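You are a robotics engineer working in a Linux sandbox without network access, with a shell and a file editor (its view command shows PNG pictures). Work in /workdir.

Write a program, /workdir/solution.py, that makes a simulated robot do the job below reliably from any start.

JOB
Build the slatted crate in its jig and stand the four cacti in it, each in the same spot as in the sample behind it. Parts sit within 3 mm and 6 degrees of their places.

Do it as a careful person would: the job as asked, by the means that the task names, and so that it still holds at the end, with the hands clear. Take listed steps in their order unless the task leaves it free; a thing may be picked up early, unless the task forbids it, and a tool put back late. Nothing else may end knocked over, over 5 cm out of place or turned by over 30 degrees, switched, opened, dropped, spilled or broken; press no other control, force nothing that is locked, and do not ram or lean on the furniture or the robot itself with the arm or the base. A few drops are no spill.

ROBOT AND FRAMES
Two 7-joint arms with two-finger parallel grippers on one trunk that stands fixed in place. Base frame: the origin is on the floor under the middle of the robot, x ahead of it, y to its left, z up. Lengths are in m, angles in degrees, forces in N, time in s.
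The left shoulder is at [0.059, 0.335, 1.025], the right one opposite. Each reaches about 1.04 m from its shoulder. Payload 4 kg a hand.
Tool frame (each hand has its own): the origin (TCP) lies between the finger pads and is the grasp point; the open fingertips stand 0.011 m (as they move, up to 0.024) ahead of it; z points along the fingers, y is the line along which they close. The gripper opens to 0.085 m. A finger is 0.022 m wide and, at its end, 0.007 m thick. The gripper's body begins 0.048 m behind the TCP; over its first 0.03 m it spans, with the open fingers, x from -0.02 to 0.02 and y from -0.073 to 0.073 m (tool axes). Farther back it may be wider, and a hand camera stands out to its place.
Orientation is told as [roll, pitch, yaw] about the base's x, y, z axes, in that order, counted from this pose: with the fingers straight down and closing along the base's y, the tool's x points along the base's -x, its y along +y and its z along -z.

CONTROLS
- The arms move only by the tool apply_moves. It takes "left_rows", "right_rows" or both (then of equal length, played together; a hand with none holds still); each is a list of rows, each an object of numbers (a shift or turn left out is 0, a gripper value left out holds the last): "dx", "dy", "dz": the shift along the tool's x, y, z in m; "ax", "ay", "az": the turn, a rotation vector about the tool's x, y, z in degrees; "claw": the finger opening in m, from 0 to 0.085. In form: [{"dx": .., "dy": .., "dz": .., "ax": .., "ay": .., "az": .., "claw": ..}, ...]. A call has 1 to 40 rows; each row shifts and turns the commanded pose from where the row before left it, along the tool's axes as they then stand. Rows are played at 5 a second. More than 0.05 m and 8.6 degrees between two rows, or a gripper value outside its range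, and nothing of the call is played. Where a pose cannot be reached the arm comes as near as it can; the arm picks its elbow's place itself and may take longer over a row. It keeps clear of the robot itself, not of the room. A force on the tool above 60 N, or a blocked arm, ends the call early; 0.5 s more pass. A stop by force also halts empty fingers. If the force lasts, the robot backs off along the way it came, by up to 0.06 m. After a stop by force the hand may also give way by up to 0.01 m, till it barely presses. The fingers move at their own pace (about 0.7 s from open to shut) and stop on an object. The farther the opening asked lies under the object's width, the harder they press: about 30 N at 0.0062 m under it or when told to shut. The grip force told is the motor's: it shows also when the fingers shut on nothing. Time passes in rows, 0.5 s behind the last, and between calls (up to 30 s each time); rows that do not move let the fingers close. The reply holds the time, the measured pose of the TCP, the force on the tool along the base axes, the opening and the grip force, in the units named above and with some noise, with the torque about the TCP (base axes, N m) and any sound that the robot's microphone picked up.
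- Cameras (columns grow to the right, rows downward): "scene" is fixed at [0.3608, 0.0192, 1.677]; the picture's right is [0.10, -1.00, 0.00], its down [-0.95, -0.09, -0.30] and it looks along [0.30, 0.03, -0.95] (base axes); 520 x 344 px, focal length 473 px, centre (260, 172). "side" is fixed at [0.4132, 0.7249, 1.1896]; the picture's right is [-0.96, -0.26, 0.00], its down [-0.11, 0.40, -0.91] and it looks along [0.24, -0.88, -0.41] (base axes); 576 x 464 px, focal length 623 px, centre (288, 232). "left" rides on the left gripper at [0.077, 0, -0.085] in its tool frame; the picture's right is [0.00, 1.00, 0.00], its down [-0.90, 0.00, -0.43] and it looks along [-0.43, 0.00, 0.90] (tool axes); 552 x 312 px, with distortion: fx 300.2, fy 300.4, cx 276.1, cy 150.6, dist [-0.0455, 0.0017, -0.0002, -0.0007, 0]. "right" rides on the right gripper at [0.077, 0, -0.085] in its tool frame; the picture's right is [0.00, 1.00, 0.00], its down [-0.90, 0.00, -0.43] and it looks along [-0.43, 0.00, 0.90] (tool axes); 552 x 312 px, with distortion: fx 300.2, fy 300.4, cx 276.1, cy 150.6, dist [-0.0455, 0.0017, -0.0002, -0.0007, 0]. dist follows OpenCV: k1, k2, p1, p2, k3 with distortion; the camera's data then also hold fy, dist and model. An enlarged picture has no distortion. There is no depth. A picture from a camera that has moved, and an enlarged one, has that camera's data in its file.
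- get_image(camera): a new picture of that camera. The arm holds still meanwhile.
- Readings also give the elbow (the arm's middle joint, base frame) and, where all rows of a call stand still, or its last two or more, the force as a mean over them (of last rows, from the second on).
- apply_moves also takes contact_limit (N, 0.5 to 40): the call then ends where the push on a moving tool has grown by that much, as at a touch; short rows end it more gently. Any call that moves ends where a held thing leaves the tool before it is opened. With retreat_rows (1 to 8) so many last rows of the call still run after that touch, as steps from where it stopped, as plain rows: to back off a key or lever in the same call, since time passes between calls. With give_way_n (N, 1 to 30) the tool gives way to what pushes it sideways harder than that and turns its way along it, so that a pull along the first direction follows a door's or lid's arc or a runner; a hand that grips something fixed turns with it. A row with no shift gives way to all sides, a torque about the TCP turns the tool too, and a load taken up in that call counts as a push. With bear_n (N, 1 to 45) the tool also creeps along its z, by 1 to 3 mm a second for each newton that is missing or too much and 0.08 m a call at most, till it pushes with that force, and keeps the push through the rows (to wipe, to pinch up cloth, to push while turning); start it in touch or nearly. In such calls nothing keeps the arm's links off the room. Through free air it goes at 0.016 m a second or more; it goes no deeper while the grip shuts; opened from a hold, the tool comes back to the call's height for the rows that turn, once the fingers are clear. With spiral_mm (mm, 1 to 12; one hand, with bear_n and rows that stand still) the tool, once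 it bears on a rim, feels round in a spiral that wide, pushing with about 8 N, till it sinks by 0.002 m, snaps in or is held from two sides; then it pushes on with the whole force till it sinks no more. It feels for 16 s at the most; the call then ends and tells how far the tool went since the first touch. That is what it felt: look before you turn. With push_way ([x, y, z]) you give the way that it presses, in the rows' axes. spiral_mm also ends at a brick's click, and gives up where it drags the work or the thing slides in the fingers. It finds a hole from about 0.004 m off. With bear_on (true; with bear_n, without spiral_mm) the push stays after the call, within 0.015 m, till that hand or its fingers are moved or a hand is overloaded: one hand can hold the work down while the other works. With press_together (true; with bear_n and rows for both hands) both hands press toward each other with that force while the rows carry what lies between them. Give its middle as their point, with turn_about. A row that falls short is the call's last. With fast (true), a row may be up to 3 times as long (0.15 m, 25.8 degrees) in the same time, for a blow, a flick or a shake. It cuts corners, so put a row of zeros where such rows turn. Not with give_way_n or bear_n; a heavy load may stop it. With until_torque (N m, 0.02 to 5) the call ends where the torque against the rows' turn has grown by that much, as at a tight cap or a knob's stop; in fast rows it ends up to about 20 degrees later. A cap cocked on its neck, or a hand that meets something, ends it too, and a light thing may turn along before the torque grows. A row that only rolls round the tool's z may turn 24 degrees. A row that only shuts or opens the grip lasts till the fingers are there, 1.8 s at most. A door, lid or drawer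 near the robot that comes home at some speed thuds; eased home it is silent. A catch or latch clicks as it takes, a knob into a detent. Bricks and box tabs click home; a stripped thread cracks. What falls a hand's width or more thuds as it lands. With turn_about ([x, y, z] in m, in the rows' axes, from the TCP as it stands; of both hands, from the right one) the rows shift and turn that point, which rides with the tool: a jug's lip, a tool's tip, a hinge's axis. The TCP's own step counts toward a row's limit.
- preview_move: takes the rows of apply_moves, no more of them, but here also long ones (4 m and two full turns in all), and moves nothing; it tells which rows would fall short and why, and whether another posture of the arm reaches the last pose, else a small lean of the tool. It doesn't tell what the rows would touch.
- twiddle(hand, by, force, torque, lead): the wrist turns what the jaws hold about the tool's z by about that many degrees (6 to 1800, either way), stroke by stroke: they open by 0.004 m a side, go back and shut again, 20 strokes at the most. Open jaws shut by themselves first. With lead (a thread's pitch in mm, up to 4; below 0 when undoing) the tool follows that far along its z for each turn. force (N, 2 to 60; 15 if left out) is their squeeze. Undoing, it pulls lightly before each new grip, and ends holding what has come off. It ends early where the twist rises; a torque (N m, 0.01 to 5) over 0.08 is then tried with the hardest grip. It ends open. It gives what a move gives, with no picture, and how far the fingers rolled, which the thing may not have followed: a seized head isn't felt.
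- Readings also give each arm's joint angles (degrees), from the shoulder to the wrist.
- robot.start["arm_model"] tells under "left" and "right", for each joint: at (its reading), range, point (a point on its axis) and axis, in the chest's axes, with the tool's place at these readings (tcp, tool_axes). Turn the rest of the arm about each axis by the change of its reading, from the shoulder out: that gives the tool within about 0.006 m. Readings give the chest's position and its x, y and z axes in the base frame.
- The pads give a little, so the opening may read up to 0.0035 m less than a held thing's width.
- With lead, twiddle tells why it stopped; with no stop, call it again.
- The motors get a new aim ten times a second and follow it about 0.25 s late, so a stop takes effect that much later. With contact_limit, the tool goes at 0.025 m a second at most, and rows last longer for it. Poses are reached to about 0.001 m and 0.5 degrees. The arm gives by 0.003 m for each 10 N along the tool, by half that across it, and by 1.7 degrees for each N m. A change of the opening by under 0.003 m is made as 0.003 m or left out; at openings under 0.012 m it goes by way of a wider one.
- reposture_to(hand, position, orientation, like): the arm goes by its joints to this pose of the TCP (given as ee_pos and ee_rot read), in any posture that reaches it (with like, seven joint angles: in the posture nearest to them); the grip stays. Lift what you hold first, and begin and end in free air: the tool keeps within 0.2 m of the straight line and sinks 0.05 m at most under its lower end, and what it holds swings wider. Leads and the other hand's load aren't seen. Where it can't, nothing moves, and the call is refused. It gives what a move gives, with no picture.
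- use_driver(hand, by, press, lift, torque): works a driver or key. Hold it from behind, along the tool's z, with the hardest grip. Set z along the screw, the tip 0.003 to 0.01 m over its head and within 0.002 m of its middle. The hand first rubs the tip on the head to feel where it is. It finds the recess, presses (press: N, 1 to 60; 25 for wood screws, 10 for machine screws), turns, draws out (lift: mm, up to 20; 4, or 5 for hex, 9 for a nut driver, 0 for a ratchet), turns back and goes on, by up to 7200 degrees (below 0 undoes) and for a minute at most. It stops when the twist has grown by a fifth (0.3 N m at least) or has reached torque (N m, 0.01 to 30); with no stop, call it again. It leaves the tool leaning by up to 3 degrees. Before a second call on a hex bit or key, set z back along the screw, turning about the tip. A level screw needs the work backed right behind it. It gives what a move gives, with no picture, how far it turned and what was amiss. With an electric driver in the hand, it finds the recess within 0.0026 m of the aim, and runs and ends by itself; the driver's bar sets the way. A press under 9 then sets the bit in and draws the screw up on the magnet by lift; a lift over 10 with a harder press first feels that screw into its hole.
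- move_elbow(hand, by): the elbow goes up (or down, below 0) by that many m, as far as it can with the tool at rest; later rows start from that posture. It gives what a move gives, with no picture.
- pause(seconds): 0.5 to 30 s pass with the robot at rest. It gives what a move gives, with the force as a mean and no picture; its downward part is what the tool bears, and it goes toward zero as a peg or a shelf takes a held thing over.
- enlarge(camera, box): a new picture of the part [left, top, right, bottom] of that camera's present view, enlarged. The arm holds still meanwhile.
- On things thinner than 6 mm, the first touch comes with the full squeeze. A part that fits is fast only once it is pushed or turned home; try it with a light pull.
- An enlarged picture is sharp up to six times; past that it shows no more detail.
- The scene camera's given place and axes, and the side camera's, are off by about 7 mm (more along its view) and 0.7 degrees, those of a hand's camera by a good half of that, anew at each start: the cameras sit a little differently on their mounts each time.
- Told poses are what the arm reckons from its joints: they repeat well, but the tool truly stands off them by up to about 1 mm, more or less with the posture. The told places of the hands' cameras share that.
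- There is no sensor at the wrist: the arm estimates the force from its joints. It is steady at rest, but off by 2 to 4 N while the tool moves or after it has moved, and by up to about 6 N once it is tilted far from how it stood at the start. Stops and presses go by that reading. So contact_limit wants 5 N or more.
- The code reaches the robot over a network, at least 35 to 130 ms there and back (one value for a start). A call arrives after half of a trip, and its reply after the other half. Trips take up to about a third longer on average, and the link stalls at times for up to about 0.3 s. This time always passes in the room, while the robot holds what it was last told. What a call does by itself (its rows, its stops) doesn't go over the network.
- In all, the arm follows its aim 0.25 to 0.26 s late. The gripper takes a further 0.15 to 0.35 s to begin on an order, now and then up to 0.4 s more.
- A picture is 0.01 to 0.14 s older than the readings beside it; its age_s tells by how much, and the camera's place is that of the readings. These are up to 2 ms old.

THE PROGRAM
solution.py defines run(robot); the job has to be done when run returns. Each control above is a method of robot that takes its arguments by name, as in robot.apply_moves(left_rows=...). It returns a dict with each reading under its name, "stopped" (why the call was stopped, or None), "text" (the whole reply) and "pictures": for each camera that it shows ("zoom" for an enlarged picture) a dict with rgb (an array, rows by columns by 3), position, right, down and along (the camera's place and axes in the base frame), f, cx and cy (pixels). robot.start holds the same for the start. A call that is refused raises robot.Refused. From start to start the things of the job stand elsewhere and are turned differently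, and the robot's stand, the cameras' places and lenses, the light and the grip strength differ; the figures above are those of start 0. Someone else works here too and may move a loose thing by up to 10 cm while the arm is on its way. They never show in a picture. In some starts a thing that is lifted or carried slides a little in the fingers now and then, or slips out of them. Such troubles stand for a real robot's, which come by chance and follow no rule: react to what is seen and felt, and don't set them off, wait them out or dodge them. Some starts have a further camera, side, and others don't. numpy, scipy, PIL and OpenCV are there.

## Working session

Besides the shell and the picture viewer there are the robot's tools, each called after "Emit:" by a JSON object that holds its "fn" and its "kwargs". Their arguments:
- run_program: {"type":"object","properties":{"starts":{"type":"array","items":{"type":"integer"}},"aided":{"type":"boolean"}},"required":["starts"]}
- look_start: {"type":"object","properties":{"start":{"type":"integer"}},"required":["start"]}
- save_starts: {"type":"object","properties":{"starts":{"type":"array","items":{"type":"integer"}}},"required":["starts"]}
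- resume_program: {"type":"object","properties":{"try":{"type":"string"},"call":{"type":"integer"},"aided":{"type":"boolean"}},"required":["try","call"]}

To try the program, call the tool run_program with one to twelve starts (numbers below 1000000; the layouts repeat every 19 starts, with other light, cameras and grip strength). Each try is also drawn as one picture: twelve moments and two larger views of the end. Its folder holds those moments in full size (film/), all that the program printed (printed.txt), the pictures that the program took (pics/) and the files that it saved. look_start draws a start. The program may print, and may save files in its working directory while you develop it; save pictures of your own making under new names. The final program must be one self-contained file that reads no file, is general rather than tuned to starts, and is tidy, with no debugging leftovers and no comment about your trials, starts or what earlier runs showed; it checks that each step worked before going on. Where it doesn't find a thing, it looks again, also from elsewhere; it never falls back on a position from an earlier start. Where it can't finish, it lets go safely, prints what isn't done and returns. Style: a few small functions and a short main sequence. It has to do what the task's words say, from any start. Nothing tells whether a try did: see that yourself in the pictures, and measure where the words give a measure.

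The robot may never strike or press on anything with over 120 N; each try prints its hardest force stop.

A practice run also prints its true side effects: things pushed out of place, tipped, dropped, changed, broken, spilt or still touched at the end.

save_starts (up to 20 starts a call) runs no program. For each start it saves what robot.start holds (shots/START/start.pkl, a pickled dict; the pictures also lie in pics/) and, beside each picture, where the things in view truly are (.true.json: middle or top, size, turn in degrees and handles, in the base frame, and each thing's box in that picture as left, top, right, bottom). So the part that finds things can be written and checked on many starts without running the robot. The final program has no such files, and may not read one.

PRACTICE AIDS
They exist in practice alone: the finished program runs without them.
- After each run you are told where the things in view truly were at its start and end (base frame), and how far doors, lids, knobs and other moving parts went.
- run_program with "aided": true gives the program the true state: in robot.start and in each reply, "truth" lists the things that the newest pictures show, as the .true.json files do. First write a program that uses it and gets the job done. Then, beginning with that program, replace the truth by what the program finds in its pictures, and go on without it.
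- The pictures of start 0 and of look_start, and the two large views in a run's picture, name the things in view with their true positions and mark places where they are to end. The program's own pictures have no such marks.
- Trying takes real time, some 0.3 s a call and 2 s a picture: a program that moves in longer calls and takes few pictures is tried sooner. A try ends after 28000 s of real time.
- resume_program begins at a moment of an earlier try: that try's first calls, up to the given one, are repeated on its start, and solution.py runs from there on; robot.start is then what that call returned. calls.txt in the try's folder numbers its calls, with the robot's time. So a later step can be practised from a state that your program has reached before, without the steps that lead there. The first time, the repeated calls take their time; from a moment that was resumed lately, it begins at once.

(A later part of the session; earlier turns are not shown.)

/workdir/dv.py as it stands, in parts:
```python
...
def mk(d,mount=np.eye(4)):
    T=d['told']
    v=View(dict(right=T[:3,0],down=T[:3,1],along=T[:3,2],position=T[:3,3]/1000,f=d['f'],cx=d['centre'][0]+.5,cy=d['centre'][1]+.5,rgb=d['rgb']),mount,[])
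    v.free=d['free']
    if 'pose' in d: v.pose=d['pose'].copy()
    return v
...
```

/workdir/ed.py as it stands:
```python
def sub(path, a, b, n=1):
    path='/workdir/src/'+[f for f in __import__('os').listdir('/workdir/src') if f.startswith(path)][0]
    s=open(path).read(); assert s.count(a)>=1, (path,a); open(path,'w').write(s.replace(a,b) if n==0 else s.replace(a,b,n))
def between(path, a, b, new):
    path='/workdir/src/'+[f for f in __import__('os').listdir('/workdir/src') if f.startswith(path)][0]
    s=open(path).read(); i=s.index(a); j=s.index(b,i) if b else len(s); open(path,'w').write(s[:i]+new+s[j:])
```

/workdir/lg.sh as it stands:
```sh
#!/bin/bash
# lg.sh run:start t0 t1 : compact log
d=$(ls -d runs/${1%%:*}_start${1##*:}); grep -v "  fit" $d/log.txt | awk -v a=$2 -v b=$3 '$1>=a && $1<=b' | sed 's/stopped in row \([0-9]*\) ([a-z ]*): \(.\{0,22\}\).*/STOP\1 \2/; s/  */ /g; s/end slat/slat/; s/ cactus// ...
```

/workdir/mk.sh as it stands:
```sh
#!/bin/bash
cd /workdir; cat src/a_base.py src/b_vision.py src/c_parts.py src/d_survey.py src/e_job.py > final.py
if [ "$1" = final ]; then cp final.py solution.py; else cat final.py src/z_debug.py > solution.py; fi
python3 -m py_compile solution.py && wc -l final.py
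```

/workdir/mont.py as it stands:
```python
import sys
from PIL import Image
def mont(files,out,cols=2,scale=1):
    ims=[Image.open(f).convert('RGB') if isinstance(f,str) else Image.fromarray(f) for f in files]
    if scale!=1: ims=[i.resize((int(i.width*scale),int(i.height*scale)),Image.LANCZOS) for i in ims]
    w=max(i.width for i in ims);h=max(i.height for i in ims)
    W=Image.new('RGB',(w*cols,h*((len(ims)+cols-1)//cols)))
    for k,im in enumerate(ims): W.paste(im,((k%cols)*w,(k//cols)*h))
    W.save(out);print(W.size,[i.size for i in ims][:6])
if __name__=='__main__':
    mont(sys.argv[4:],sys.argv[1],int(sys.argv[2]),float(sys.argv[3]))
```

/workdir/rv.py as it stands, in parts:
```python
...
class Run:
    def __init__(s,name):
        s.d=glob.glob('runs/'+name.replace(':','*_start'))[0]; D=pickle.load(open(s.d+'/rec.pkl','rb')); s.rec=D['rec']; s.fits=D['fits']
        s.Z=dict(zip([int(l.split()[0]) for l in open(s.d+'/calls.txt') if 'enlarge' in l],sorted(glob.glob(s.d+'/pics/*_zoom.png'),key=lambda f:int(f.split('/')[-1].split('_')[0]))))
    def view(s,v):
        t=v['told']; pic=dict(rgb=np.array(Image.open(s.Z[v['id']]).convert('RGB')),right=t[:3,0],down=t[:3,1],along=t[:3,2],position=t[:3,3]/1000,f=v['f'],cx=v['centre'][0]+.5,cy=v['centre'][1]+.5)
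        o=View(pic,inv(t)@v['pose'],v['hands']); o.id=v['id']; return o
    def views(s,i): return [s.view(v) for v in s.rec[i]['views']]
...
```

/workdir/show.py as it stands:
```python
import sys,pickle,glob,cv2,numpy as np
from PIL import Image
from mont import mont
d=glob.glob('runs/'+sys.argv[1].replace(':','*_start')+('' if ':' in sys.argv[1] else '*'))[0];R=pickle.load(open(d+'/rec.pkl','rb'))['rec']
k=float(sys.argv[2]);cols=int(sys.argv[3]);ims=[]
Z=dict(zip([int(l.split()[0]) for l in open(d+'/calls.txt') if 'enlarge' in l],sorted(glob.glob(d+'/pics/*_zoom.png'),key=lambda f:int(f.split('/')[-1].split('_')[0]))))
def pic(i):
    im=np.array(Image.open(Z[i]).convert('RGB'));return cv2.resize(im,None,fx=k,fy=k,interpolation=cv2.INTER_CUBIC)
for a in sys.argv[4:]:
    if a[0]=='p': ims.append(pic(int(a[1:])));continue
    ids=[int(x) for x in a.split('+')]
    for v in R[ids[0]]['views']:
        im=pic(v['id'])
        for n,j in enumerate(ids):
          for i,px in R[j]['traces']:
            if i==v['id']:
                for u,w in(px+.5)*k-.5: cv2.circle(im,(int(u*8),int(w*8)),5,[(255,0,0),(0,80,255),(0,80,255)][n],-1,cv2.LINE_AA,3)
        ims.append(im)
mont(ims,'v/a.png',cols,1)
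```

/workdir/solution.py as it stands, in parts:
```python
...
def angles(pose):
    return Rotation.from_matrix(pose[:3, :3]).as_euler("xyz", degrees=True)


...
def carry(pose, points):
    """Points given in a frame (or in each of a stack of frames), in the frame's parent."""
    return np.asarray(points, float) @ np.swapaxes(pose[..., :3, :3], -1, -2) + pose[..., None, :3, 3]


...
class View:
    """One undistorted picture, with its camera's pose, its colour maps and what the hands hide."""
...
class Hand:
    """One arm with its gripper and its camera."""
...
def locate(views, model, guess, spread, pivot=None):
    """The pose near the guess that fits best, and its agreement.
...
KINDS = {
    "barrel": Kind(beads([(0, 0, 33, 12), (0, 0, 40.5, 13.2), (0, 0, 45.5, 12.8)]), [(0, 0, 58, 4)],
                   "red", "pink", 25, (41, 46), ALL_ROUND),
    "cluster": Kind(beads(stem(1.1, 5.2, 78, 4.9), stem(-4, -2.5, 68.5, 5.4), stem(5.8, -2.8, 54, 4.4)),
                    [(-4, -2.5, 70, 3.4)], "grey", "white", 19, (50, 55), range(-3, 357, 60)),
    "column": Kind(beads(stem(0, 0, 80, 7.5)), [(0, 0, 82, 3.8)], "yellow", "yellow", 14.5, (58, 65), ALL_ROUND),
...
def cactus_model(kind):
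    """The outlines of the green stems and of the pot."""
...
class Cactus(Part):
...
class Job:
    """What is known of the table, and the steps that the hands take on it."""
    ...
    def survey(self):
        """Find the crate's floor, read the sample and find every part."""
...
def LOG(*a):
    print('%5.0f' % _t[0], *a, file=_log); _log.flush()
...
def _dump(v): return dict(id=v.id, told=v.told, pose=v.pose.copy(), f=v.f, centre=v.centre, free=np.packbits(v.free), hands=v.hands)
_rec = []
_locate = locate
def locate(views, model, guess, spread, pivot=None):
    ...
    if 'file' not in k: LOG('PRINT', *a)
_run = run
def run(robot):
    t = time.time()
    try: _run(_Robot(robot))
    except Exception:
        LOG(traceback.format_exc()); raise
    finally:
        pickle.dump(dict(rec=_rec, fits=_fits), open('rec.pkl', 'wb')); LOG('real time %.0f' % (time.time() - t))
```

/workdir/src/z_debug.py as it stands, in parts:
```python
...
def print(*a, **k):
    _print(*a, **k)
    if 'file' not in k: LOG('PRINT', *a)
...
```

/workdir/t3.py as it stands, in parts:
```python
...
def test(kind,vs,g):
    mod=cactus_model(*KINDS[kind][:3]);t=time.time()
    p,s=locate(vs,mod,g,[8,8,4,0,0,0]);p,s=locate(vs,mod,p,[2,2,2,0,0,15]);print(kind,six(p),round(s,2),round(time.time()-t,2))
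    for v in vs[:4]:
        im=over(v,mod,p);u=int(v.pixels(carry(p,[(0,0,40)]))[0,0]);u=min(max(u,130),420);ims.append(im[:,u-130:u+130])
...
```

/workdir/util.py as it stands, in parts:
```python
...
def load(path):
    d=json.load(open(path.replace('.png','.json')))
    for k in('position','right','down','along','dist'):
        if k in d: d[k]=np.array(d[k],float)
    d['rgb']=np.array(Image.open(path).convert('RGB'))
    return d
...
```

View /workdir/v/a.png

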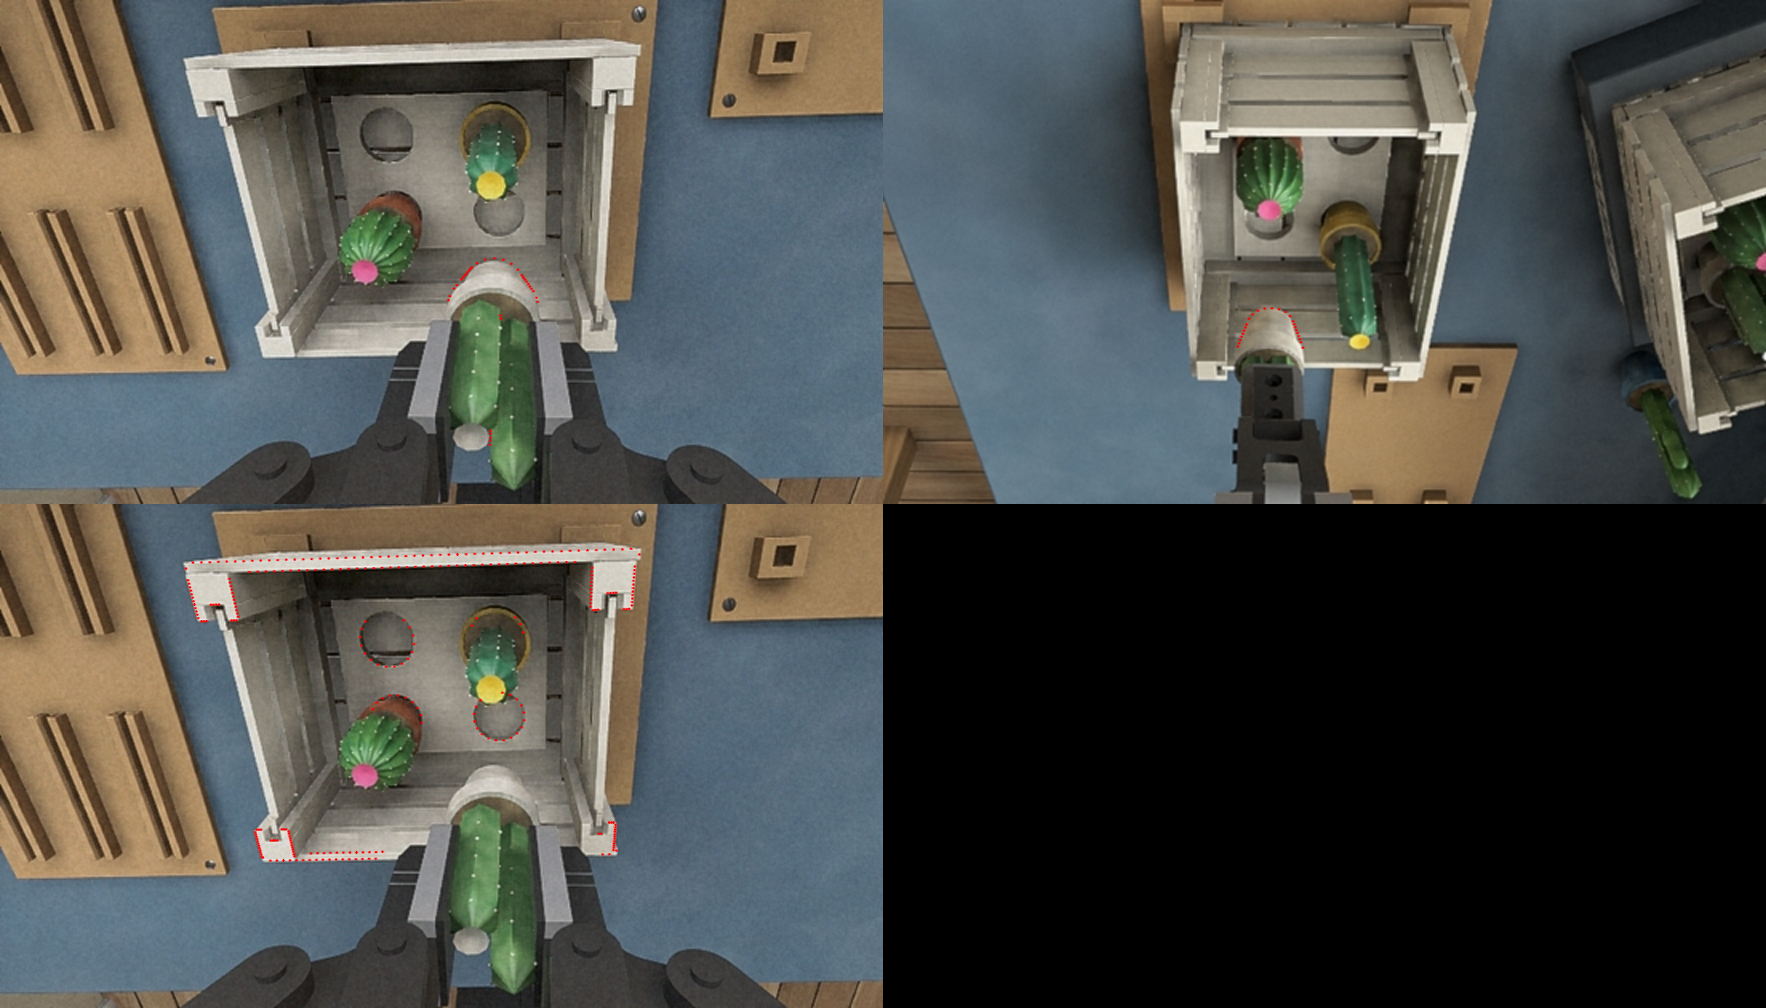

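```bash
cd /workdir && ./lg.sh 020:3 100 345 | awk '!/measure/ || (++n%3==1)' | head -70
```

```text
 101 L1 find_ra [61, 62] marks d [1.1 3. 0 0 0 -0.3] 0.48 
 110 find_sample [865.5 80. 770. 0 0 -24. ]
 115 L2 read_sa [73, 74] marks d [-7.2 1.6 1.2 0 0 2.1] 0.67 
 115 best_order ('saguaro', 'column', 'barrel', 'cluster') 0.5049196408713161
 175 plan side 1.1 right [0 0 -90.3] [0 0 -270.3] 3 [627.9 61.2 807. ] 0.0s
 185 L3 look_ov [128] side d [-0.1 3.3 0.1 0 0.2 0 ] 0.99 [734.9 -134.8 803.1 0 0.2 -90.3] true [727. -135. 769.] top 803 yaw -90.0 tilt 0
 189 #130 r 8 [734.7 -134.4 804.6] F [-1.2, 0.5, 1.9] w 13.9 g 0.1 
 191 #131 r [734.6 -134.3 804.9] F [-1.4, 0.6, 2.3] w 2.9 g 20.1 
 210 L6 measure [140, 141] side d [0.1 0.4 1.2 0 -1. 0 ] 0.70 [626.1 60.7 835.5 0 -0.7 89.6] true [634. 59. 801.] top 835 yaw 89.0 tilt 1
 214 #143 r 7 [629.9 61.4 817.6] F [0.8, 0.3, 2.2] w 2.9 g 20.3 STOP8 the force on the tool 
 216 L11 measure [145, 146] side d [0.3 0.8 0.2 0 -0.1 0 ] 0.75 [627.4 61.2 835.3 -0.3 -0.4 89.5] true [635. 59. 800.] top 834 yaw 89.0 tilt 0
 220 #148 r 7 [630.3 61.4 817.6] F [0.5, -0.6, 1.1] w 2.9 g 20.6 STOP8 the force on the tool 
 222 L16 measure [150, 151] side d [-0.5 0.2 0 0 -0.3 0 ] 0.80 [628. 60.9 835. 0.1 -0.4 89.5] true [636. 59. 800.] top 834 yaw 89.0 tilt 1
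 226 #153 r 7 [631.5 61. 817.5] F [0.4, -0.5, 1.7] w 2.9 g 20.6 STOP8 the force on the tool 
 227 L21 measure [155, 156] side d [0.3 0.4 0.3 0 -0.3 0 ] 0.72 [628.3 60.5 835.3 0 -0.4 89.5] true [637. 58. 800.] top 834 yaw 89.0 tilt 0
 231 #158 r 7 [632. 62.4 818. ] F [0.6, 0.2, 2.4] w 2.9 g 20.8 STOP7 the force on the tool 
 233 L26 measure [160, 161] side d [0.1 0.1 -0.1 0 -0.2 0 ] 0.74 [628. 62.1 834.4 -0.1 -0.1 89.5] true [637. 60. 799.] top 833 yaw 89.0 tilt 0
 237 #163 r 7 [630.6 61.5 817.9] F [0.2, 0.6, 1.7] w 2.9 g 21.1 STOP8 the force on the tool 
 238 L31 measure [165, 166] side d [-0.1 -0.3 -0.1 0 -0.2 0 ] 0.73 [627.4 61. 835.4 -0.1 -0.3 90. ] true [636. 59. 800.] top 834 yaw 90.0 tilt 0
 242 #168 r 7 [631.8 61.1 817.5] F [0.2, -0.1, -0.1] w 2.9 g 20.2 STOP8 the force on the tool 
 244 L36 measure [170, 171] side d [0.1 0.3 0.5 0 -0.1 0 ] 0.68 [628.6 60.4 836.1 -0.1 -0.4 89.5] true [637. 58. 800.] top 834 yaw 89.0 tilt 0
 248 #173 r 7 [631.3 62.6 818. ] F [-1.1, 1.2, 1.7] w 2.9 g 20.7 STOP7 the force on the tool 
 249 L41 measure [175, 176] side d [0 -0.1 -0.4 0 -0.1 0 ] 0.71 [628.2 61.7 835.3 -0.1 0 89.5] true [637. 59. 800.] top 834 yaw 89.0 tilt 1
 253 #178 r 7 [630.7 60.8 817.8] F [-1.0, -0.2, 4.3] w 2.9 g 21.0 STOP7 the force on the tool 
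 255 L46 measure [180, 181] side d [-0.3 0 -0.3 0 0 0 ] 0.72 [627.8 59.6 835.4 -0.1 0 90. ] true [636. 57. 800.] top 834 yaw 90.0 tilt 0
 259 #183 r 7 [632.3 62.1 817.7] F [-1.2, 1.1, 2.1] w 2.9 g 20.8 STOP7 the force on the tool 
 261 L51 measure [185, 186] side d [0.2 -0.1 0.5 0 -0.3 0 ] 0.70 [628.5 60.9 836.5 -0.1 -0.3 89.6] true [637. 59. 801.] top 834 yaw 89.0 tilt 0
 264 #188 r 7 [630.6 61.9 817.7] F [-1.0, 0.8, 2.2] w 2.9 g 21.1 STOP8 the force on the tool 
 266 L56 measure [190, 191] side d [0 -0.4 -0.5 0 -0.2 0 ] 0.72 [627.5 62. 835. -0.3 -0.4 89.7] true [636. 60. 799.] top 833 yaw 89.0 tilt 0
 270 #193 r 7 [631.8 60.7 817.4] F [1.3, 0.4, 1.8] w 2.9 g 20.3 STOP8 the force on the tool 
 272 L61 measure [195, 196] side d [0.2 0.5 0.5 0 -0.3 0 ] 0.73 [628.3 59.7 836. -0.1 -0.4 89.6] true [637. 58. 800.] top 834 yaw 89.0 tilt 0
 276 #198 r 7 [631.8 63.3 817.7] F [0.1, 0.8, 2.6] w 2.9 g 20.5 STOP8 the force on the tool 
 278 L66 measure [200, 201] side d [-0.6 0.5 0.1 0 -0.2 0 ] 0.70 [628.5 62.3 835.7 -0.2 -0.3 89.7] true [638. 61. 800.] top 834 yaw 89.0 tilt 0
 282 #203 r 7 [630.6 61.3 817.6] F [0.0, -0.8, 1.7] w 2.9 g 20.5 STOP8 the force on the tool 
 283 L71 measure [205, 206] side d [-1.5 -0.7 -0.2 0 -0.1 0 ] 0.78 [627.7 58.3 835. -0.2 -0.4 89.6] true [636. 58. 799.] top 833 yaw 89.0 tilt 0
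 287 #208 r 7 [633.2 63.9 817.4] F [-0.6, -1.6, 2.3] w 2.9 g 20.8 STOP8 the force on the tool 
 289 L76 measure [210, 211] side d [1.9 -0.8 -0.9 0 -0.2 0 ] 0.65 [631. 62.8 833.9 -0.3 -0.4 89.8] true [639. 61. 799.] top 833 yaw 89.0 tilt 0
 293 #213 r 7 [629.6 62.9 817.9] F [-0.5, -1.4, 0.4] w 2.9 g 20.8 STOP8 the force on the tool 
 295 L81 measure [215, 216] side d [0 0.3 0.2 0 -0.1 0 ] 0.75 [627.1 61.6 835.6 -0.4 -0.4 89.8] true [635. 60. 801.] top 834 yaw 90.0 tilt 0
 299 #218 r 7 [630.1 60.8 817.5] F [-0.5, 0.1, 2.5] w 2.9 g 20.1 STOP8 the force on the tool 
 301 L86 measure [220, 221] side d [-0.8 0 0.4 0 -0.1 0 ] 0.84 [627.7 58.6 836. 0 -0.3 89.9] true [636. 57. 801.] top 835 yaw 90.0 tilt 0
 304 #223 r 7 [631.5 64.5 817.8] F [-0.4, 1.4, 1.0] w 2.9 g 20.4 STOP7 the force on the tool 
 306 L91 measure [225, 226] side d [0.8 -0.1 -0.6 0 -0.4 0 ] 0.71 [629.6 62.3 834.9 -0.1 -0.2 89.9] true [637. 60. 800.] top 834 yaw 90.0 tilt 0
 310 #228 r 7 [628.2 62.9 811.2] F [0.4, -0.4, 0.9] w 2.9 g 20.4 
 312 #229 r 7 [628.2 63.4 809.9] F [-0.7, -0.6, 0.5] w 2.9 g 20.6 STOP7 the force on the tool 
 314 #230 r [628.6 62.3 809.7] F [-0.3, -0.4, 0.8] w 12.7 g 0.2 
 315 L96 inspect [232, 233] side d [-0.4 0.1 1.3 -0.7 0.9 -0.5] 0.80 [627. 61.8 808.2 -0.7 0.9 89.2] true [633. 60. 774.] top 809 yaw 90.0 tilt 1
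 315 L97 inspect [232, 233] side d [-0.4 0.1 1.3 -0.7 0.9 -0.5] 0.80 [627. 61.8 808.2 -0.7 0.9 89.2] true [633. 60. 774.] top 809 yaw 90.0 tilt 1
 315 plan side 3.4 right [0 30. -90.3] [0 30. -90.3] 3 [729.1 60.7 807. ] 0.0s
 330 L98 look_ov [239] side d [-0.9 2.7 0.1 0 0 0 ] 0.99 [782.3 -134.3 803.1 0 0 -90.3] true [775. -135. 769.] top 803 yaw -90.0 tilt 0
 334 #241 r 8 [782.1 -141.4 803.3] F [-0.3, -0.1, 1.9] w 12.7 g 0.1 
 336 #242 r [782.1 -141.3 803.6] F [-0.1, 0.1, 2.4] w 2.9 g 22.0 
```

```bash
cd /workdir && grep -l spiral *.py runs/*/calls.txt 2>/dev/null | head; cat dv.py | head -20; grep -h "calibrate\|find_fixture" runs/020_start*/log.txt | grep calib; python3 show.py 020:3 1.6 2 16 14 15
```

```text
import pickle,sys,time,os
for f in ('a_base','b_vision','c_parts','d_survey','e_job'):
    if os.path.exists(f'/workdir/src/{f}.py'): exec(open(f'/workdir/src/{f}.py').read())
from mont import mont
np.set_printoptions(precision=2,suppress=True,linewidth=150)
def mk(d,mount=np.eye(4)):
    T=d['told']
    v=View(dict(right=T[:3,0],down=T[:3,1],along=T[:3,2],position=T[:3,3]/1000,f=d['f'],cx=d['centre'][0]+.5,cy=d['centre'][1]+.5,rgb=d['rgb']),mount,[])
    v.free=d['free']
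    if 'pose' in d: v.pose=d['pose'].copy()
    return v
def over(v,model,pose,k=1,col=(255,0,0),im=None):
    if im is None: im=cv2.resize(v.rgb.astype('u1'),None,fx=k,fy=k,interpolation=cv2.INTER_CUBIC)
    for _,_,pts,out in traced([v],model,pose):
        for u,w in (v.pixels(carry(pose,pts))+.5)*k-.5:
            cv2.circle(im,(int(round(u*8)),int(round(w*8))),6,col,-1,cv2.LINE_AA,3)
    return im
def six(p): return np.r_[p[:3,3],angles(p)]
   28 calibrate [678.3   9.7 747.8  -0.   -0.    0.2]
   53 calibrate [677.5  10.5 748.1   0.    0.   -0.1]
   29 calibrate [676.9  60.6 747.9   0.   -0.   -0.2]
   56 calibrate [680.1  61.4 748.1   0.   -0.   -0.3]
   28 calibrate [678.6  59.3 747.8  -0.   -0.    0.7]
   55 calibrate [678.2  59.8 748.    0.    0.   -0.2]
   28 calibrate [676.9 -39.4 747.9  -0.   -0.    0.4]
   53 calibrate [677.5 -40.3 748.1  -0.    0.    0.4]
(1766, 1008) [(883, 504), (883, 504), (883, 504), (883, 504)]
```

View /workdir/v/a.png

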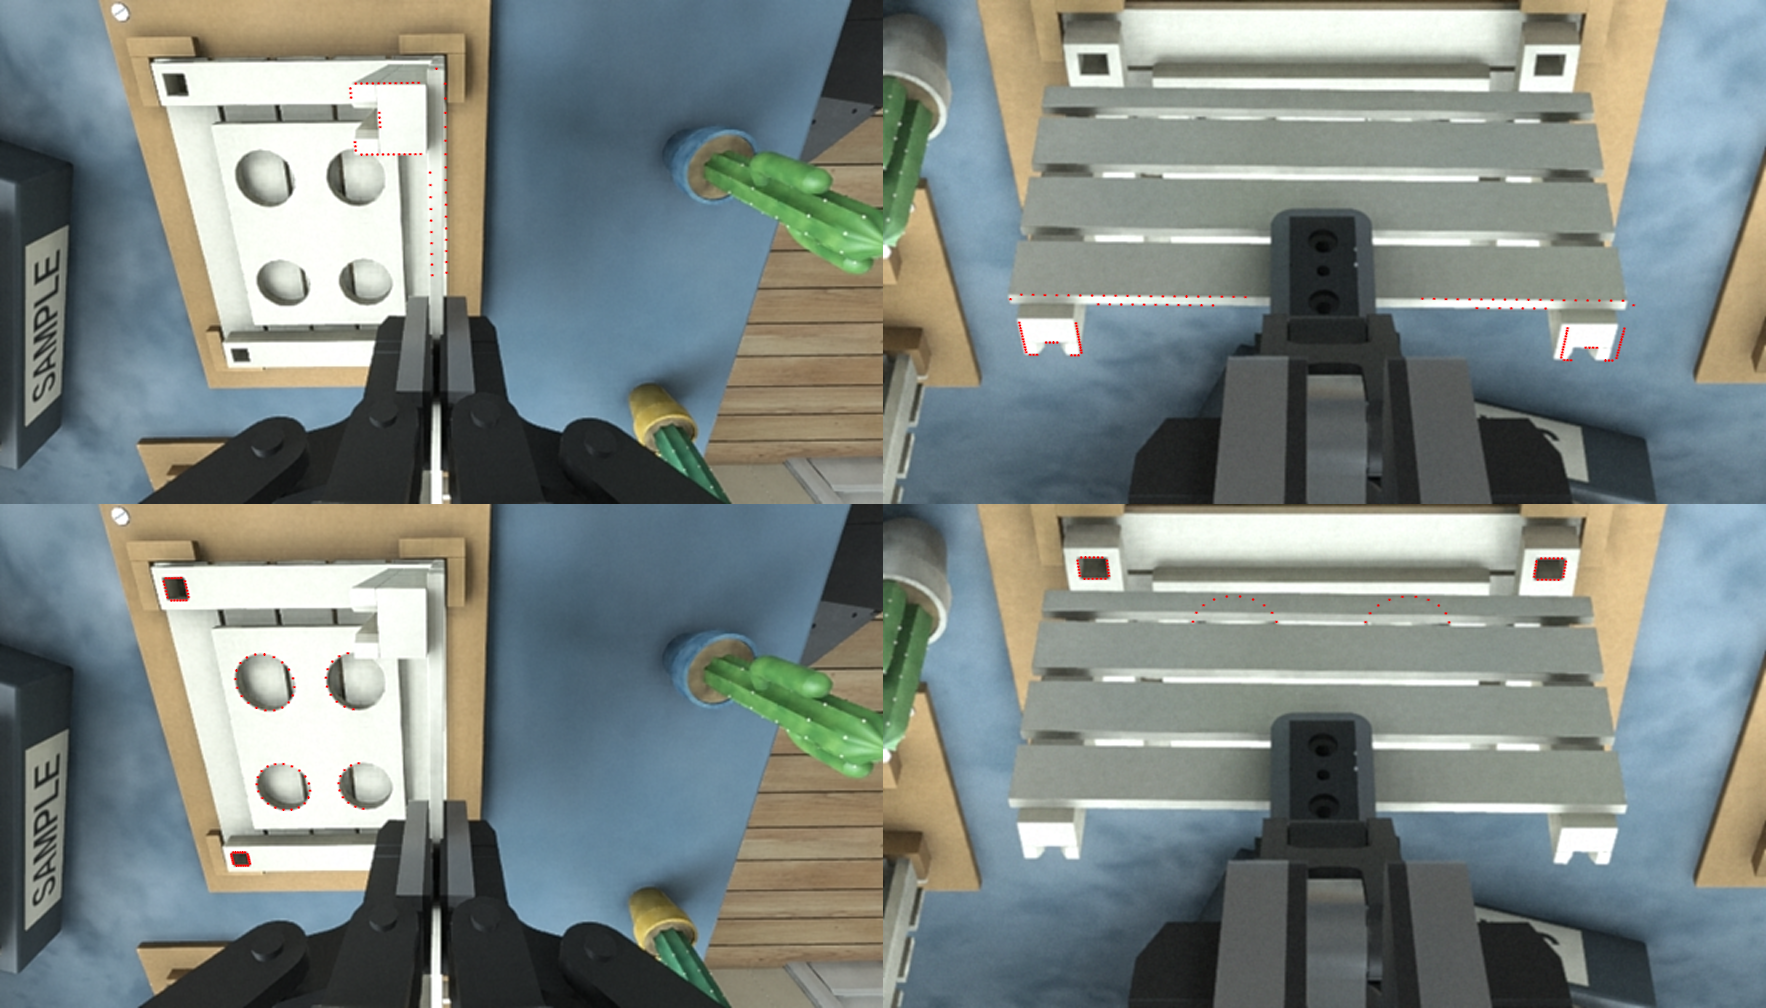

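```bash
cd /workdir && grep -n -B8 -A6 "slipped" runs/020_start9/log.txt | cut -c1-250; for d in runs/*; do n=$(grep -c "slipped" $d/log.txt 2>/dev/null); [ "$n" != 0 ] && [ -n "$n" ] && echo $d $n; done; grep -h -i "leaves\|left the\|thud" runs/*/log.txt | cut -c1-330 | head -20
```

```text
146-  475   L90 inspect [296, 297] end slat d [-0.1 -0.1 -0.4  0.   0.2  0.5] 0.73 [676.8  18.1 776.1   0.    0.2   0.9] true [678.  18. 776.] top 786 yaw -89.0 tilt 0
147-  475   L91 inspect [296, 297] side d [-0.5  0.1  0.5  0.2  0.2 -0. ] 0.67 [626.7 -40.5 807.6   0.2   0.2  90.4] true [634. -40. 773.] top 807 yaw 90.0 tilt 0
148-  475   L92 inspect [296, 297] side d [-0.   0.1 -0.1  0.1 -0.1 -0.1] 0.92 [727.8 -39.4 806.9   0.1  -0.1 -89.7] true [722. -39. 773.] top 807 yaw -90.0 tilt 0
149-  475 plan end slat 0.6 left [  0.   15.  180.2] [  0.   15.  180.4] 3 [677.6 -97.8 795.5] 0.1s
150-  491   L93 look_ov [303] end slat d [ 3.4  0.2  0.1 -0.   0.   0.2] 0.95 [627.3 181.7 744.6  -0.    0.    0.4] true [626. 181. 744.] top 754 yaw -90.0 tilt 0
151-  495   #305 apply l 8 [627.3 181.6 769.1] F [0.0, -0.7, -1.5] w 12.8 g 0.1   
152-  496   #306 apply l  [627.2 181.5 769. ] F [-0.8, -0.6, -1.4] w 2.9 g 16.7   
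153-  501   #309 apply l  [627.6 181.2 884.7] F [-0.3, 0.4, 0.8] w 0.0 g 17.5 stopped in row 7 (left hand): the held thing left the tool; the commanded pose is now the measured one stopped in row 7 (left hand): the held thing left the tool; the comma
154:  501 PRINT end slat: it slipped out of the fingers
155-  501 plan end slat 0.6 left [  0.   15.  180.4] [  0.   15.  180.4] 3 [677.6 -97.8 795.5] 0.1s
156-  506   L94 look_ov [313] end slat d [ 3.2 -0.2  0.6  0.   0.1 -0.1] 0.99 [630.5 181.5 745.2  -0.    0.1   0.4] true [630. 181. 745.] top 754 yaw -90.0 tilt 0
157-  510   #315 apply l 8 [630.9 181.3 769.3] F [0.0, -0.2, 0.4] w 14.1 g 0.1   
158-  511   #316 apply l  [631.  181.3 769.5] F [0.0, -0.1, 0.6] w 3.2 g 17.4   
159-  532   L95 sight [325] marks d [ 0.5  0.8 -0.  -0.   0.1  0.2] 0.96  
160-  532   L96 sight [326] marks d [-1.1 -0.7 -0.  -0.  -0.   0.5] 0.72  
runs/015_start7 3
runs/018_start7 1
runs/020_start9 1
  334   #245 apply l  [626.6 209.6 908.5] F [1.1, -0.8, 0.9] w 14.0 g 0.1  left joints allow a turn about the tool's z of: [230.0, -200.0] | heard: thud 
  356   #232 apply l  [741.6 109.2 854.5] F [-1.4, -0.4, -1.2] w 0.0 g 26.0 stopped in row 5 (left hand): the held thing left the tool; the commanded pose is now the measured one stopped in row 5 (left hand): the held thing left the tool; the commanded pose is now the measured one 
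  543   #345 apply l  [741.2 145.6 846.1] F [-2.1, 0.1, -0.2] w 0.0 g 27.7 stopped in row 4 (left hand): the held thing left the tool; the commanded pose is now the measured one stopped in row 4 (left hand): the held thing left the tool; the commanded pose is now the measured one 
  710   #453 apply l  [741.8 181.6 778.9] F [-0.9, -2.0, 0.1] w 0.0 g 27.7 stopped in row 6 (left hand): the held thing left the tool; the commanded pose is now the measured one stopped in row 6 (left hand): the held thing left the tool; the commanded pose is now the measured one 
  229   #152 apply r  [ 752.6 -134.2  932.5] F [-2.8, 2.7, 1.7] w 0.0 g 27.4 stopped in row 4 (right hand): the held thing left the tool; the commanded pose is now the measured one heard: thud | stopped in row 4 (right hand): the held thing left the tool; the commanded pose is now the measured one 
  501   #309 apply l  [627.6 181.2 884.7] F [-0.3, 0.4, 0.8] w 0.0 g 17.5 stopped in row 7 (left hand): the held thing left the tool; the commanded pose is now the measured one stopped in row 7 (left hand): the held thing left the tool; the commanded pose is now the measured one 
```

```bash
cd /workdir && ls runs/020_start9/ | head; ls runs/020_start9/film; head -5 runs/020_start9/calls.txt | cut -c1-300; python3 - <<'E'
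import json
d=json.load(open('shots/0/pics/'+[f for f in __import__('os').listdir('shots/0/pics') if 'scene' in f and 'true' in f][0]))
for x in d if isinstance(d,list) else d.get('things',d): print(x)
E
```

```text
calls.txt
film
film.png
log.txt
pics
printed.txt
rec.pkl
solution.py
00_0s.png
01_36s.png
02_74s.png
03_130s.png
04_190s.png
05_267s.png
06_371s.png
07_511s.png
08_665s.png
09_820s.png
10_963s.png
11_1091s.png
1 1.0 s apply_moves
2 3.1 s apply_moves
3 4.1 s apply_moves
4 5.0 s apply_moves
5 6.8 s apply_moves
{'name': 'slatted crate side', 'centre': [0.726, -0.185, 0.769], 'size': [0.132, 0.016, 0.068], 'yaw': -90.0, 'tilt': 0, 'foot_top_z': [0.735, 0.803], 'box': [337, 137, 408, 159]}
{'name': 'slatted crate side', 'centre': [0.774, -0.185, 0.769], 'size': [0.132, 0.016, 0.068], 'yaw': -90.0, 'tilt': 0, 'foot_top_z': [0.735, 0.803], 'box': [338, 115, 408, 138]}
{'name': 'eared end slat', 'centre': [0.626, 0.231, 0.744], 'size': [0.003, 0.08, 0.019], 'yaw': -90.0, 'tilt': 0, 'foot_top_z': [0.735, 0.754], 'box': [163, 159, 171, 193]}
{'name': 'eared end slat', 'centre': [0.626, 0.195, 0.744], 'size': [0.003, 0.08, 0.019], 'yaw': -90.0, 'tilt': 0, 'foot_top_z': [0.735, 0.754], 'box': [181, 161, 188, 194]}
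{'name': 'eared end slat', 'centre': [0.626, 0.159, 0.744], 'size': [0.003, 0.08, 0.019], 'yaw': -90.0, 'tilt': 0, 'foot_top_z': [0.735, 0.754], 'box': [197, 163, 205, 202]}
{'name': 'eared end slat', 'centre': [0.74, 0.231, 0.744], 'size': [0.003, 0.08, 0.019], 'yaw': -90.0, 'tilt': 0, 'foot_top_z': [0.735, 0.754], 'box': [171, 110, 179, 147]}
{'name': 'eared end slat', 'centre': [0.74, 0.195, 0.744], 'size': [0.003, 0.08, 0.019], 'yaw': -90.0, 'tilt': 0, 'foot_top_z': [0.735, 0.754], 'box': [188, 111, 195, 148]}
{'name': 'eared end slat', 'centre': [0.74, 0.159, 0.744], 'size': [0.003, 0.08, 0.019], 'yaw': -90.0, 'tilt': 0, 'foot_top_z': [0.735, 0.754], 'box': [205, 113, 212, 150]}
{'name': 'big potted barrel cactus', 'centre': [0.558, -0.084, 0.76], 'size': [0.027, 0.027, 0.06], 'yaw': -106.0, 'tilt': 0, 'foot_top_z': [0.73, 0.789], 'box': [309, 216, 325, 232]}
{'name': 'big potted cluster cactus', 'centre': [0.678, -0.165, 0.77], 'size': [0.027, 0.027, 0.08], 'yaw': 129.0, 'tilt': 0, 'foot_top_z': [0.73, 0.809], 'box': [352, 161, 368, 180]}
{'name': 'big potted saguaro cactus', 'centre': [0.88, -0.152, 0.777], 'size': [0.031, 0.027, 0.094], 'yaw': -108.0, 'tilt': 0, 'foot_top_z': [0.73, 0.823], 'box': [350, 67, 368, 93]}
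{'name': 'big potted column cactus', 'centre': [0.685, -0.226, 0.772], 'size': [0.027, 0.027, 0.084], 'yaw': 46.0, 'tilt': 0, 'foot_top_z': [0.73, 0.813], 'box': [381, 160, 400, 179]}
{'name': 'dresser shelf', 'centre': [0.601, 0.385, 0.748], 'size': [0.121, 0.024, 0.011], 'yaw': -90.0, 'tilt': 0, 'foot_top_z': [0.743, 0.754]}
{'name': 'dresser cornice', 'centre': [0.537, 0.4, 0.739], 'size': [0.14, 0.034, 0.019], 'yaw': -90.0, 'tilt': 0, 'foot_top_z': [0.73, 0.749], 'box': [40, 201, 87, 220]}
{'name': 'dresser shelf', 'centre': [0.659, 0.385, 0.748], 'size': [0.121, 0.024, 0.011], 'yaw': -90.0, 'tilt': 0, 'foot_top_z': [0.743, 0.754]}
{'name': 'crate floor', 'centre': [0.678, 0.01, 0.742], 'size': [0.132, 0.104, 0.012], 'yaw': -90.0, 'tilt': 0, 'foot_top_z': [0.736, 0.748], 'box': [241, 140, 308, 193]}
```

```bash
cd /workdir && python3 - <<'E'
from ed import *
sub('z',"_run = run\n",'''import copy
_states = {}
def _bare(r): return {k: v for k, v in r.items() if k not in ('pictures', 'truth')}
def _state(job):
    hs = []
    for h in job.hands:
        lens = copy.copy(h.lens); lens.rgb = lens.shades = lens.colours = lens.free = None; lens.white = lens.white.astype('u1') * 0
        hs.append(dict(name=h.name, reading=_bare(h.reading), side=h.side, aim=h.aim, shoulder=h.shoulder, mount=h.mount, camera=h.camera, lens=dict(lens.__dict__)))
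    return dict(hands=hs, start=_bare(job.hands[0].robot.start), crate=job.crate, sample=job.sample,
                parts=[(type(p).__name__, p.name, p.pose, p.seat, p.done) for p in job.parts], racks=getattr(job, 'racks', None))
_go_at = Job.go_at
def _go(s, part):
    n = s.hands[0].robot.calls; _states[n] = pickle.dumps(_state(s)); LOG('state', n, part.name)
    return _go_at(s, part)
Job.go_at = _go
def _restore(robot, blob):
    st = pickle.loads(blob); job = Job.__new__(Job); robot.start = st['start']; job.hands = []
    for d in st['hands']:
        h = Hand.__new__(Hand); h.__dict__.update(d); h.robot = robot; h.load = None
        h.lens = View.__new__(View); h.lens.__dict__.update(d['lens']); job.hands.append(h)
    job.hands = tuple(job.hands); job.hands[0].other, job.hands[1].other = job.hands[::-1]
    job.crate, job.sample, job.views, job.parts, job.racks = st['crate'], st['sample'], [], [], st['racks']
    for cls, name, pose, seat, done in st['parts']:
        p = Cactus(name.split()[0], seat) if cls == 'Cactus' else globals()[cls](name, pose, seat)
        p.pose, p.done = pose, done; job.parts.append(p)
    return job
_run = run
''')
sub('z',"pickle.dump(dict(rec=_rec, fits=_fits), open('rec.pkl', 'wb'));","pickle.dump(dict(rec=_rec, fits=_fits, states=_states, extra=_extra), open('rec.pkl', 'wb'));")
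sub('z',"_rec = []\n","_rec = []; _extra = []\n")
E
cat > mkt.sh <<'E'
#!/bin/bash
# mkt.sh test.py [run:start call] : solution = final + debug + test (with a saved state)
cd /workdir; ./mk.sh >/dev/null
if [ -n "$2" ]; then python3 - "$2" "$3" >> solution.py <<'P'
import sys,glob,pickle,base64,zlib
d=glob.glob('runs/'+sys.argv[1].replace(':','*_start'))[0]; S=pickle.load(open(d+'/rec.pkl','rb'))['states']
print('import base64, zlib\n_STATE = zlib.decompress(base64.b64decode(%r))'%base64.b64encode(zlib.compress(S[int(sys.argv[2])])))
P
fi
cat $1 >> solution.py; python3 -m py_compile solution.py && echo ok
E
chmod +x mkt.sh; mkdir -p tests; cat > tests/survey.py <<'E'
def _run(robot):
    job = Job(robot); job.survey()
    _states[robot.calls] = pickle.dumps(_state(job)); print('state at', robot.calls)
E
cat > t31.py <<'E'
from rv import *
def model2(kind,w):
    base=cactus_model(kind)
    def model(view,pose):
        a,b=base(view,pose); return [a,(b[0]+view.white/w,b[1])]
    return model
for name in ['020:2','020:9','020:3','020:5','019:14','019:8']:
    r=Run(name)
    for i,R in enumerate(r.rec):
        if R['name']=='cluster cactus' and len(R['views'])==2 and R['spread'][0]==5 and r.rec[i-1]['name']=='marks':
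            vs=r.views(i); out=[]
            T=[x for x in R['truth'] if 'cluster' in x['name']][0]
            for m in (cactus_model(KINDS['cluster']),model2(KINDS['cluster'],45),model2(KINDS['cluster'],30)):
                p,s=locate(vs,m,R['guess'],R['spread'],R['pivot']); out+=[np.round(carry(p,[(0,0,39.5)])[0]-1000*np.array(T['centre']),1),np.round(angles(p)[:2],1),round(s,2)]
            print(name,i,*out,T['tilt'])
E
python3 t31.py; ./mkt.sh tests/survey.py
```

```text
020:2 143 [-0.8  0.9 -0.1] [-0.2  0.5] 0.07 [-2.4  1.1 -1.8] [-0.3  0.2] 0.65 [-1.6  1.  -0. ] [-0.3  0.1] 0.66 0
020:2 149 [-0.9  0.2  0.3] [-0.4  1.3] 0.13 [-1.   0.1  1.2] [-0.6  0.3] 0.7 [-1.2  0.2  0.5] [-0.6  0.4] 0.66 0
020:2 155 [-0.2 -0.1 -0.6] [0.1 0.5] 0.07 [-1.9  0.4 -2.5] [-0.5  0.1] 0.66 [-2.   0.4 -1. ] [-0.3  1.2] 0.7 0
020:2 161 [-0.8  0.5  0.1] [0.1 0.6] 0.1 [-1.7  0.9  0.4] [-0.3  0.5] 0.61 [-1.9  0.9  0.2] [-0.4  0.5] 0.67 0
020:2 167 [2.3 0.2 1.5] [0.2 1.7] 0.18 [-1.4  0.4  0.1] [-0.1  0.9] 0.61 [-1.5  0.4 -0.3] [-0.1  0.7] 0.67 1
020:2 173 [0.2 0.6 1.6] [-0.   0.8] 0.17 [-2.   0.9 -2.2] [-0.3  0.3] 0.7 [-1.7  0.9 -0.6] [-0.2  1. ] 0.67 0
020:9 152 [-2.  -1.8 -0.6] [-0.9 -0.1] 0.19 [-1.2 -1.6 -1.3] [ 1.1 -0.2] 0.41 [-1.3  0.3  1. ] [ 0.6 -0.1] 0.5 0
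020:9 158 [-0.2  0.1  0.5] [-0.2  0.1] 0.03 [-1.3  0.7  1.5] [ 0.5 -0.2] 0.42 [-1.2  0.7  1.6] [ 0.6 -0.1] 0.49 1
020:9 166 [-0.5  0.4  1.4] [0.  0.5] 0.12 [-0.7  0.7  1.1] [0.3 0.3] 0.63 [-0.7  0.8  1.2] [0.3 0.2] 0.72 1
020:9 172 [-0.4 -0.5  1.3] [-0.   0.6] 0.15 [-0.8 -0.   0.4] [ 0.3 -0. ] 0.64 [-0.8  0.   0.5] [0.3 0.1] 0.74 1
020:9 178 [ 1.1 -0.2  3.1] [-0.1 -0.1] 0.15 [-0.2 -0.   0.7] [0.2 0.6] 0.68 [-0.2  0.   0.7] [0.2 0.6] 0.79 1
020:9 183 [2.5 0.8 4.8] [0.1 0.9] 0.26 [2.3 0.2 2.3] [-0.2 -1.6] 0.56 [2.3 0.1 1.9] [-0.  -1.6] 0.6 12
020:9 188 [ 2.4 -0.4  5.3] [0.3 0.6] 0.21 [3.4 0.3 2.6] [-0.2 -4.7] 0.48 [3.4 0.2 2.4] [-0.1 -4.5] 0.49 15
020:9 195 [0.8 0.4 2.6] [0.3 0.4] 0.24 [-0.4  0.6  0.2] [ 0.4 -0.5] 0.7 [-0.5  0.6  0.2] [ 0.4 -0.6] 0.77 1
020:9 200 [1.3 0.2 3.3] [-0.3  0.3] 0.14 [-0.1  0.3  1. ] [-0.2 -0.3] 0.72 [-0.   0.3  1.1] [-0.2 -0.2] 0.8 1
020:3 226 [ 0.6  0.9 -1.2] [ 0.1 -0.3] 0.48 [1.1 0.5 0.4] [-1.5  0.5] 0.82 [1.1 0.5 0.3] [-1.4  0.5] 0.84 0
020:3 231 [-1.8  2.  -4.9] [-0.7  0.1] 0.49 [-0.8  0.6 -1.2] [-5.4  3.6] 0.67 [-1.4  1.1 -2.2] [-5.   3.4] 0.69 7
020:5 187 [ 0.8 -0.6 -0.8] [-0.5  0.1] 0.4 [ 0.8  0.3 -0.5] [-0.6  0.2] 0.81 [ 0.7  0.3 -0.5] [-0.5  0. ] 0.85 1
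019:14 132 [-0.1 -0.9  1.5] [-0.1 -0.7] 0.29 [-0.5 -0.8  1.2] [ 0. -1.] 0.66 [-0.5 -0.8  1.2] [ 0.1 -1. ] 0.68 0
019:8 119 [ 0.7 -0.9 -1.3] [0.2 2.9] 0.34 [ 0.4 -0.3 -0.3] [-0.9  1.5] 0.7 [ 0.4 -0.2 -0.3] [-0.8  1.4] 0.73 1
ok
```

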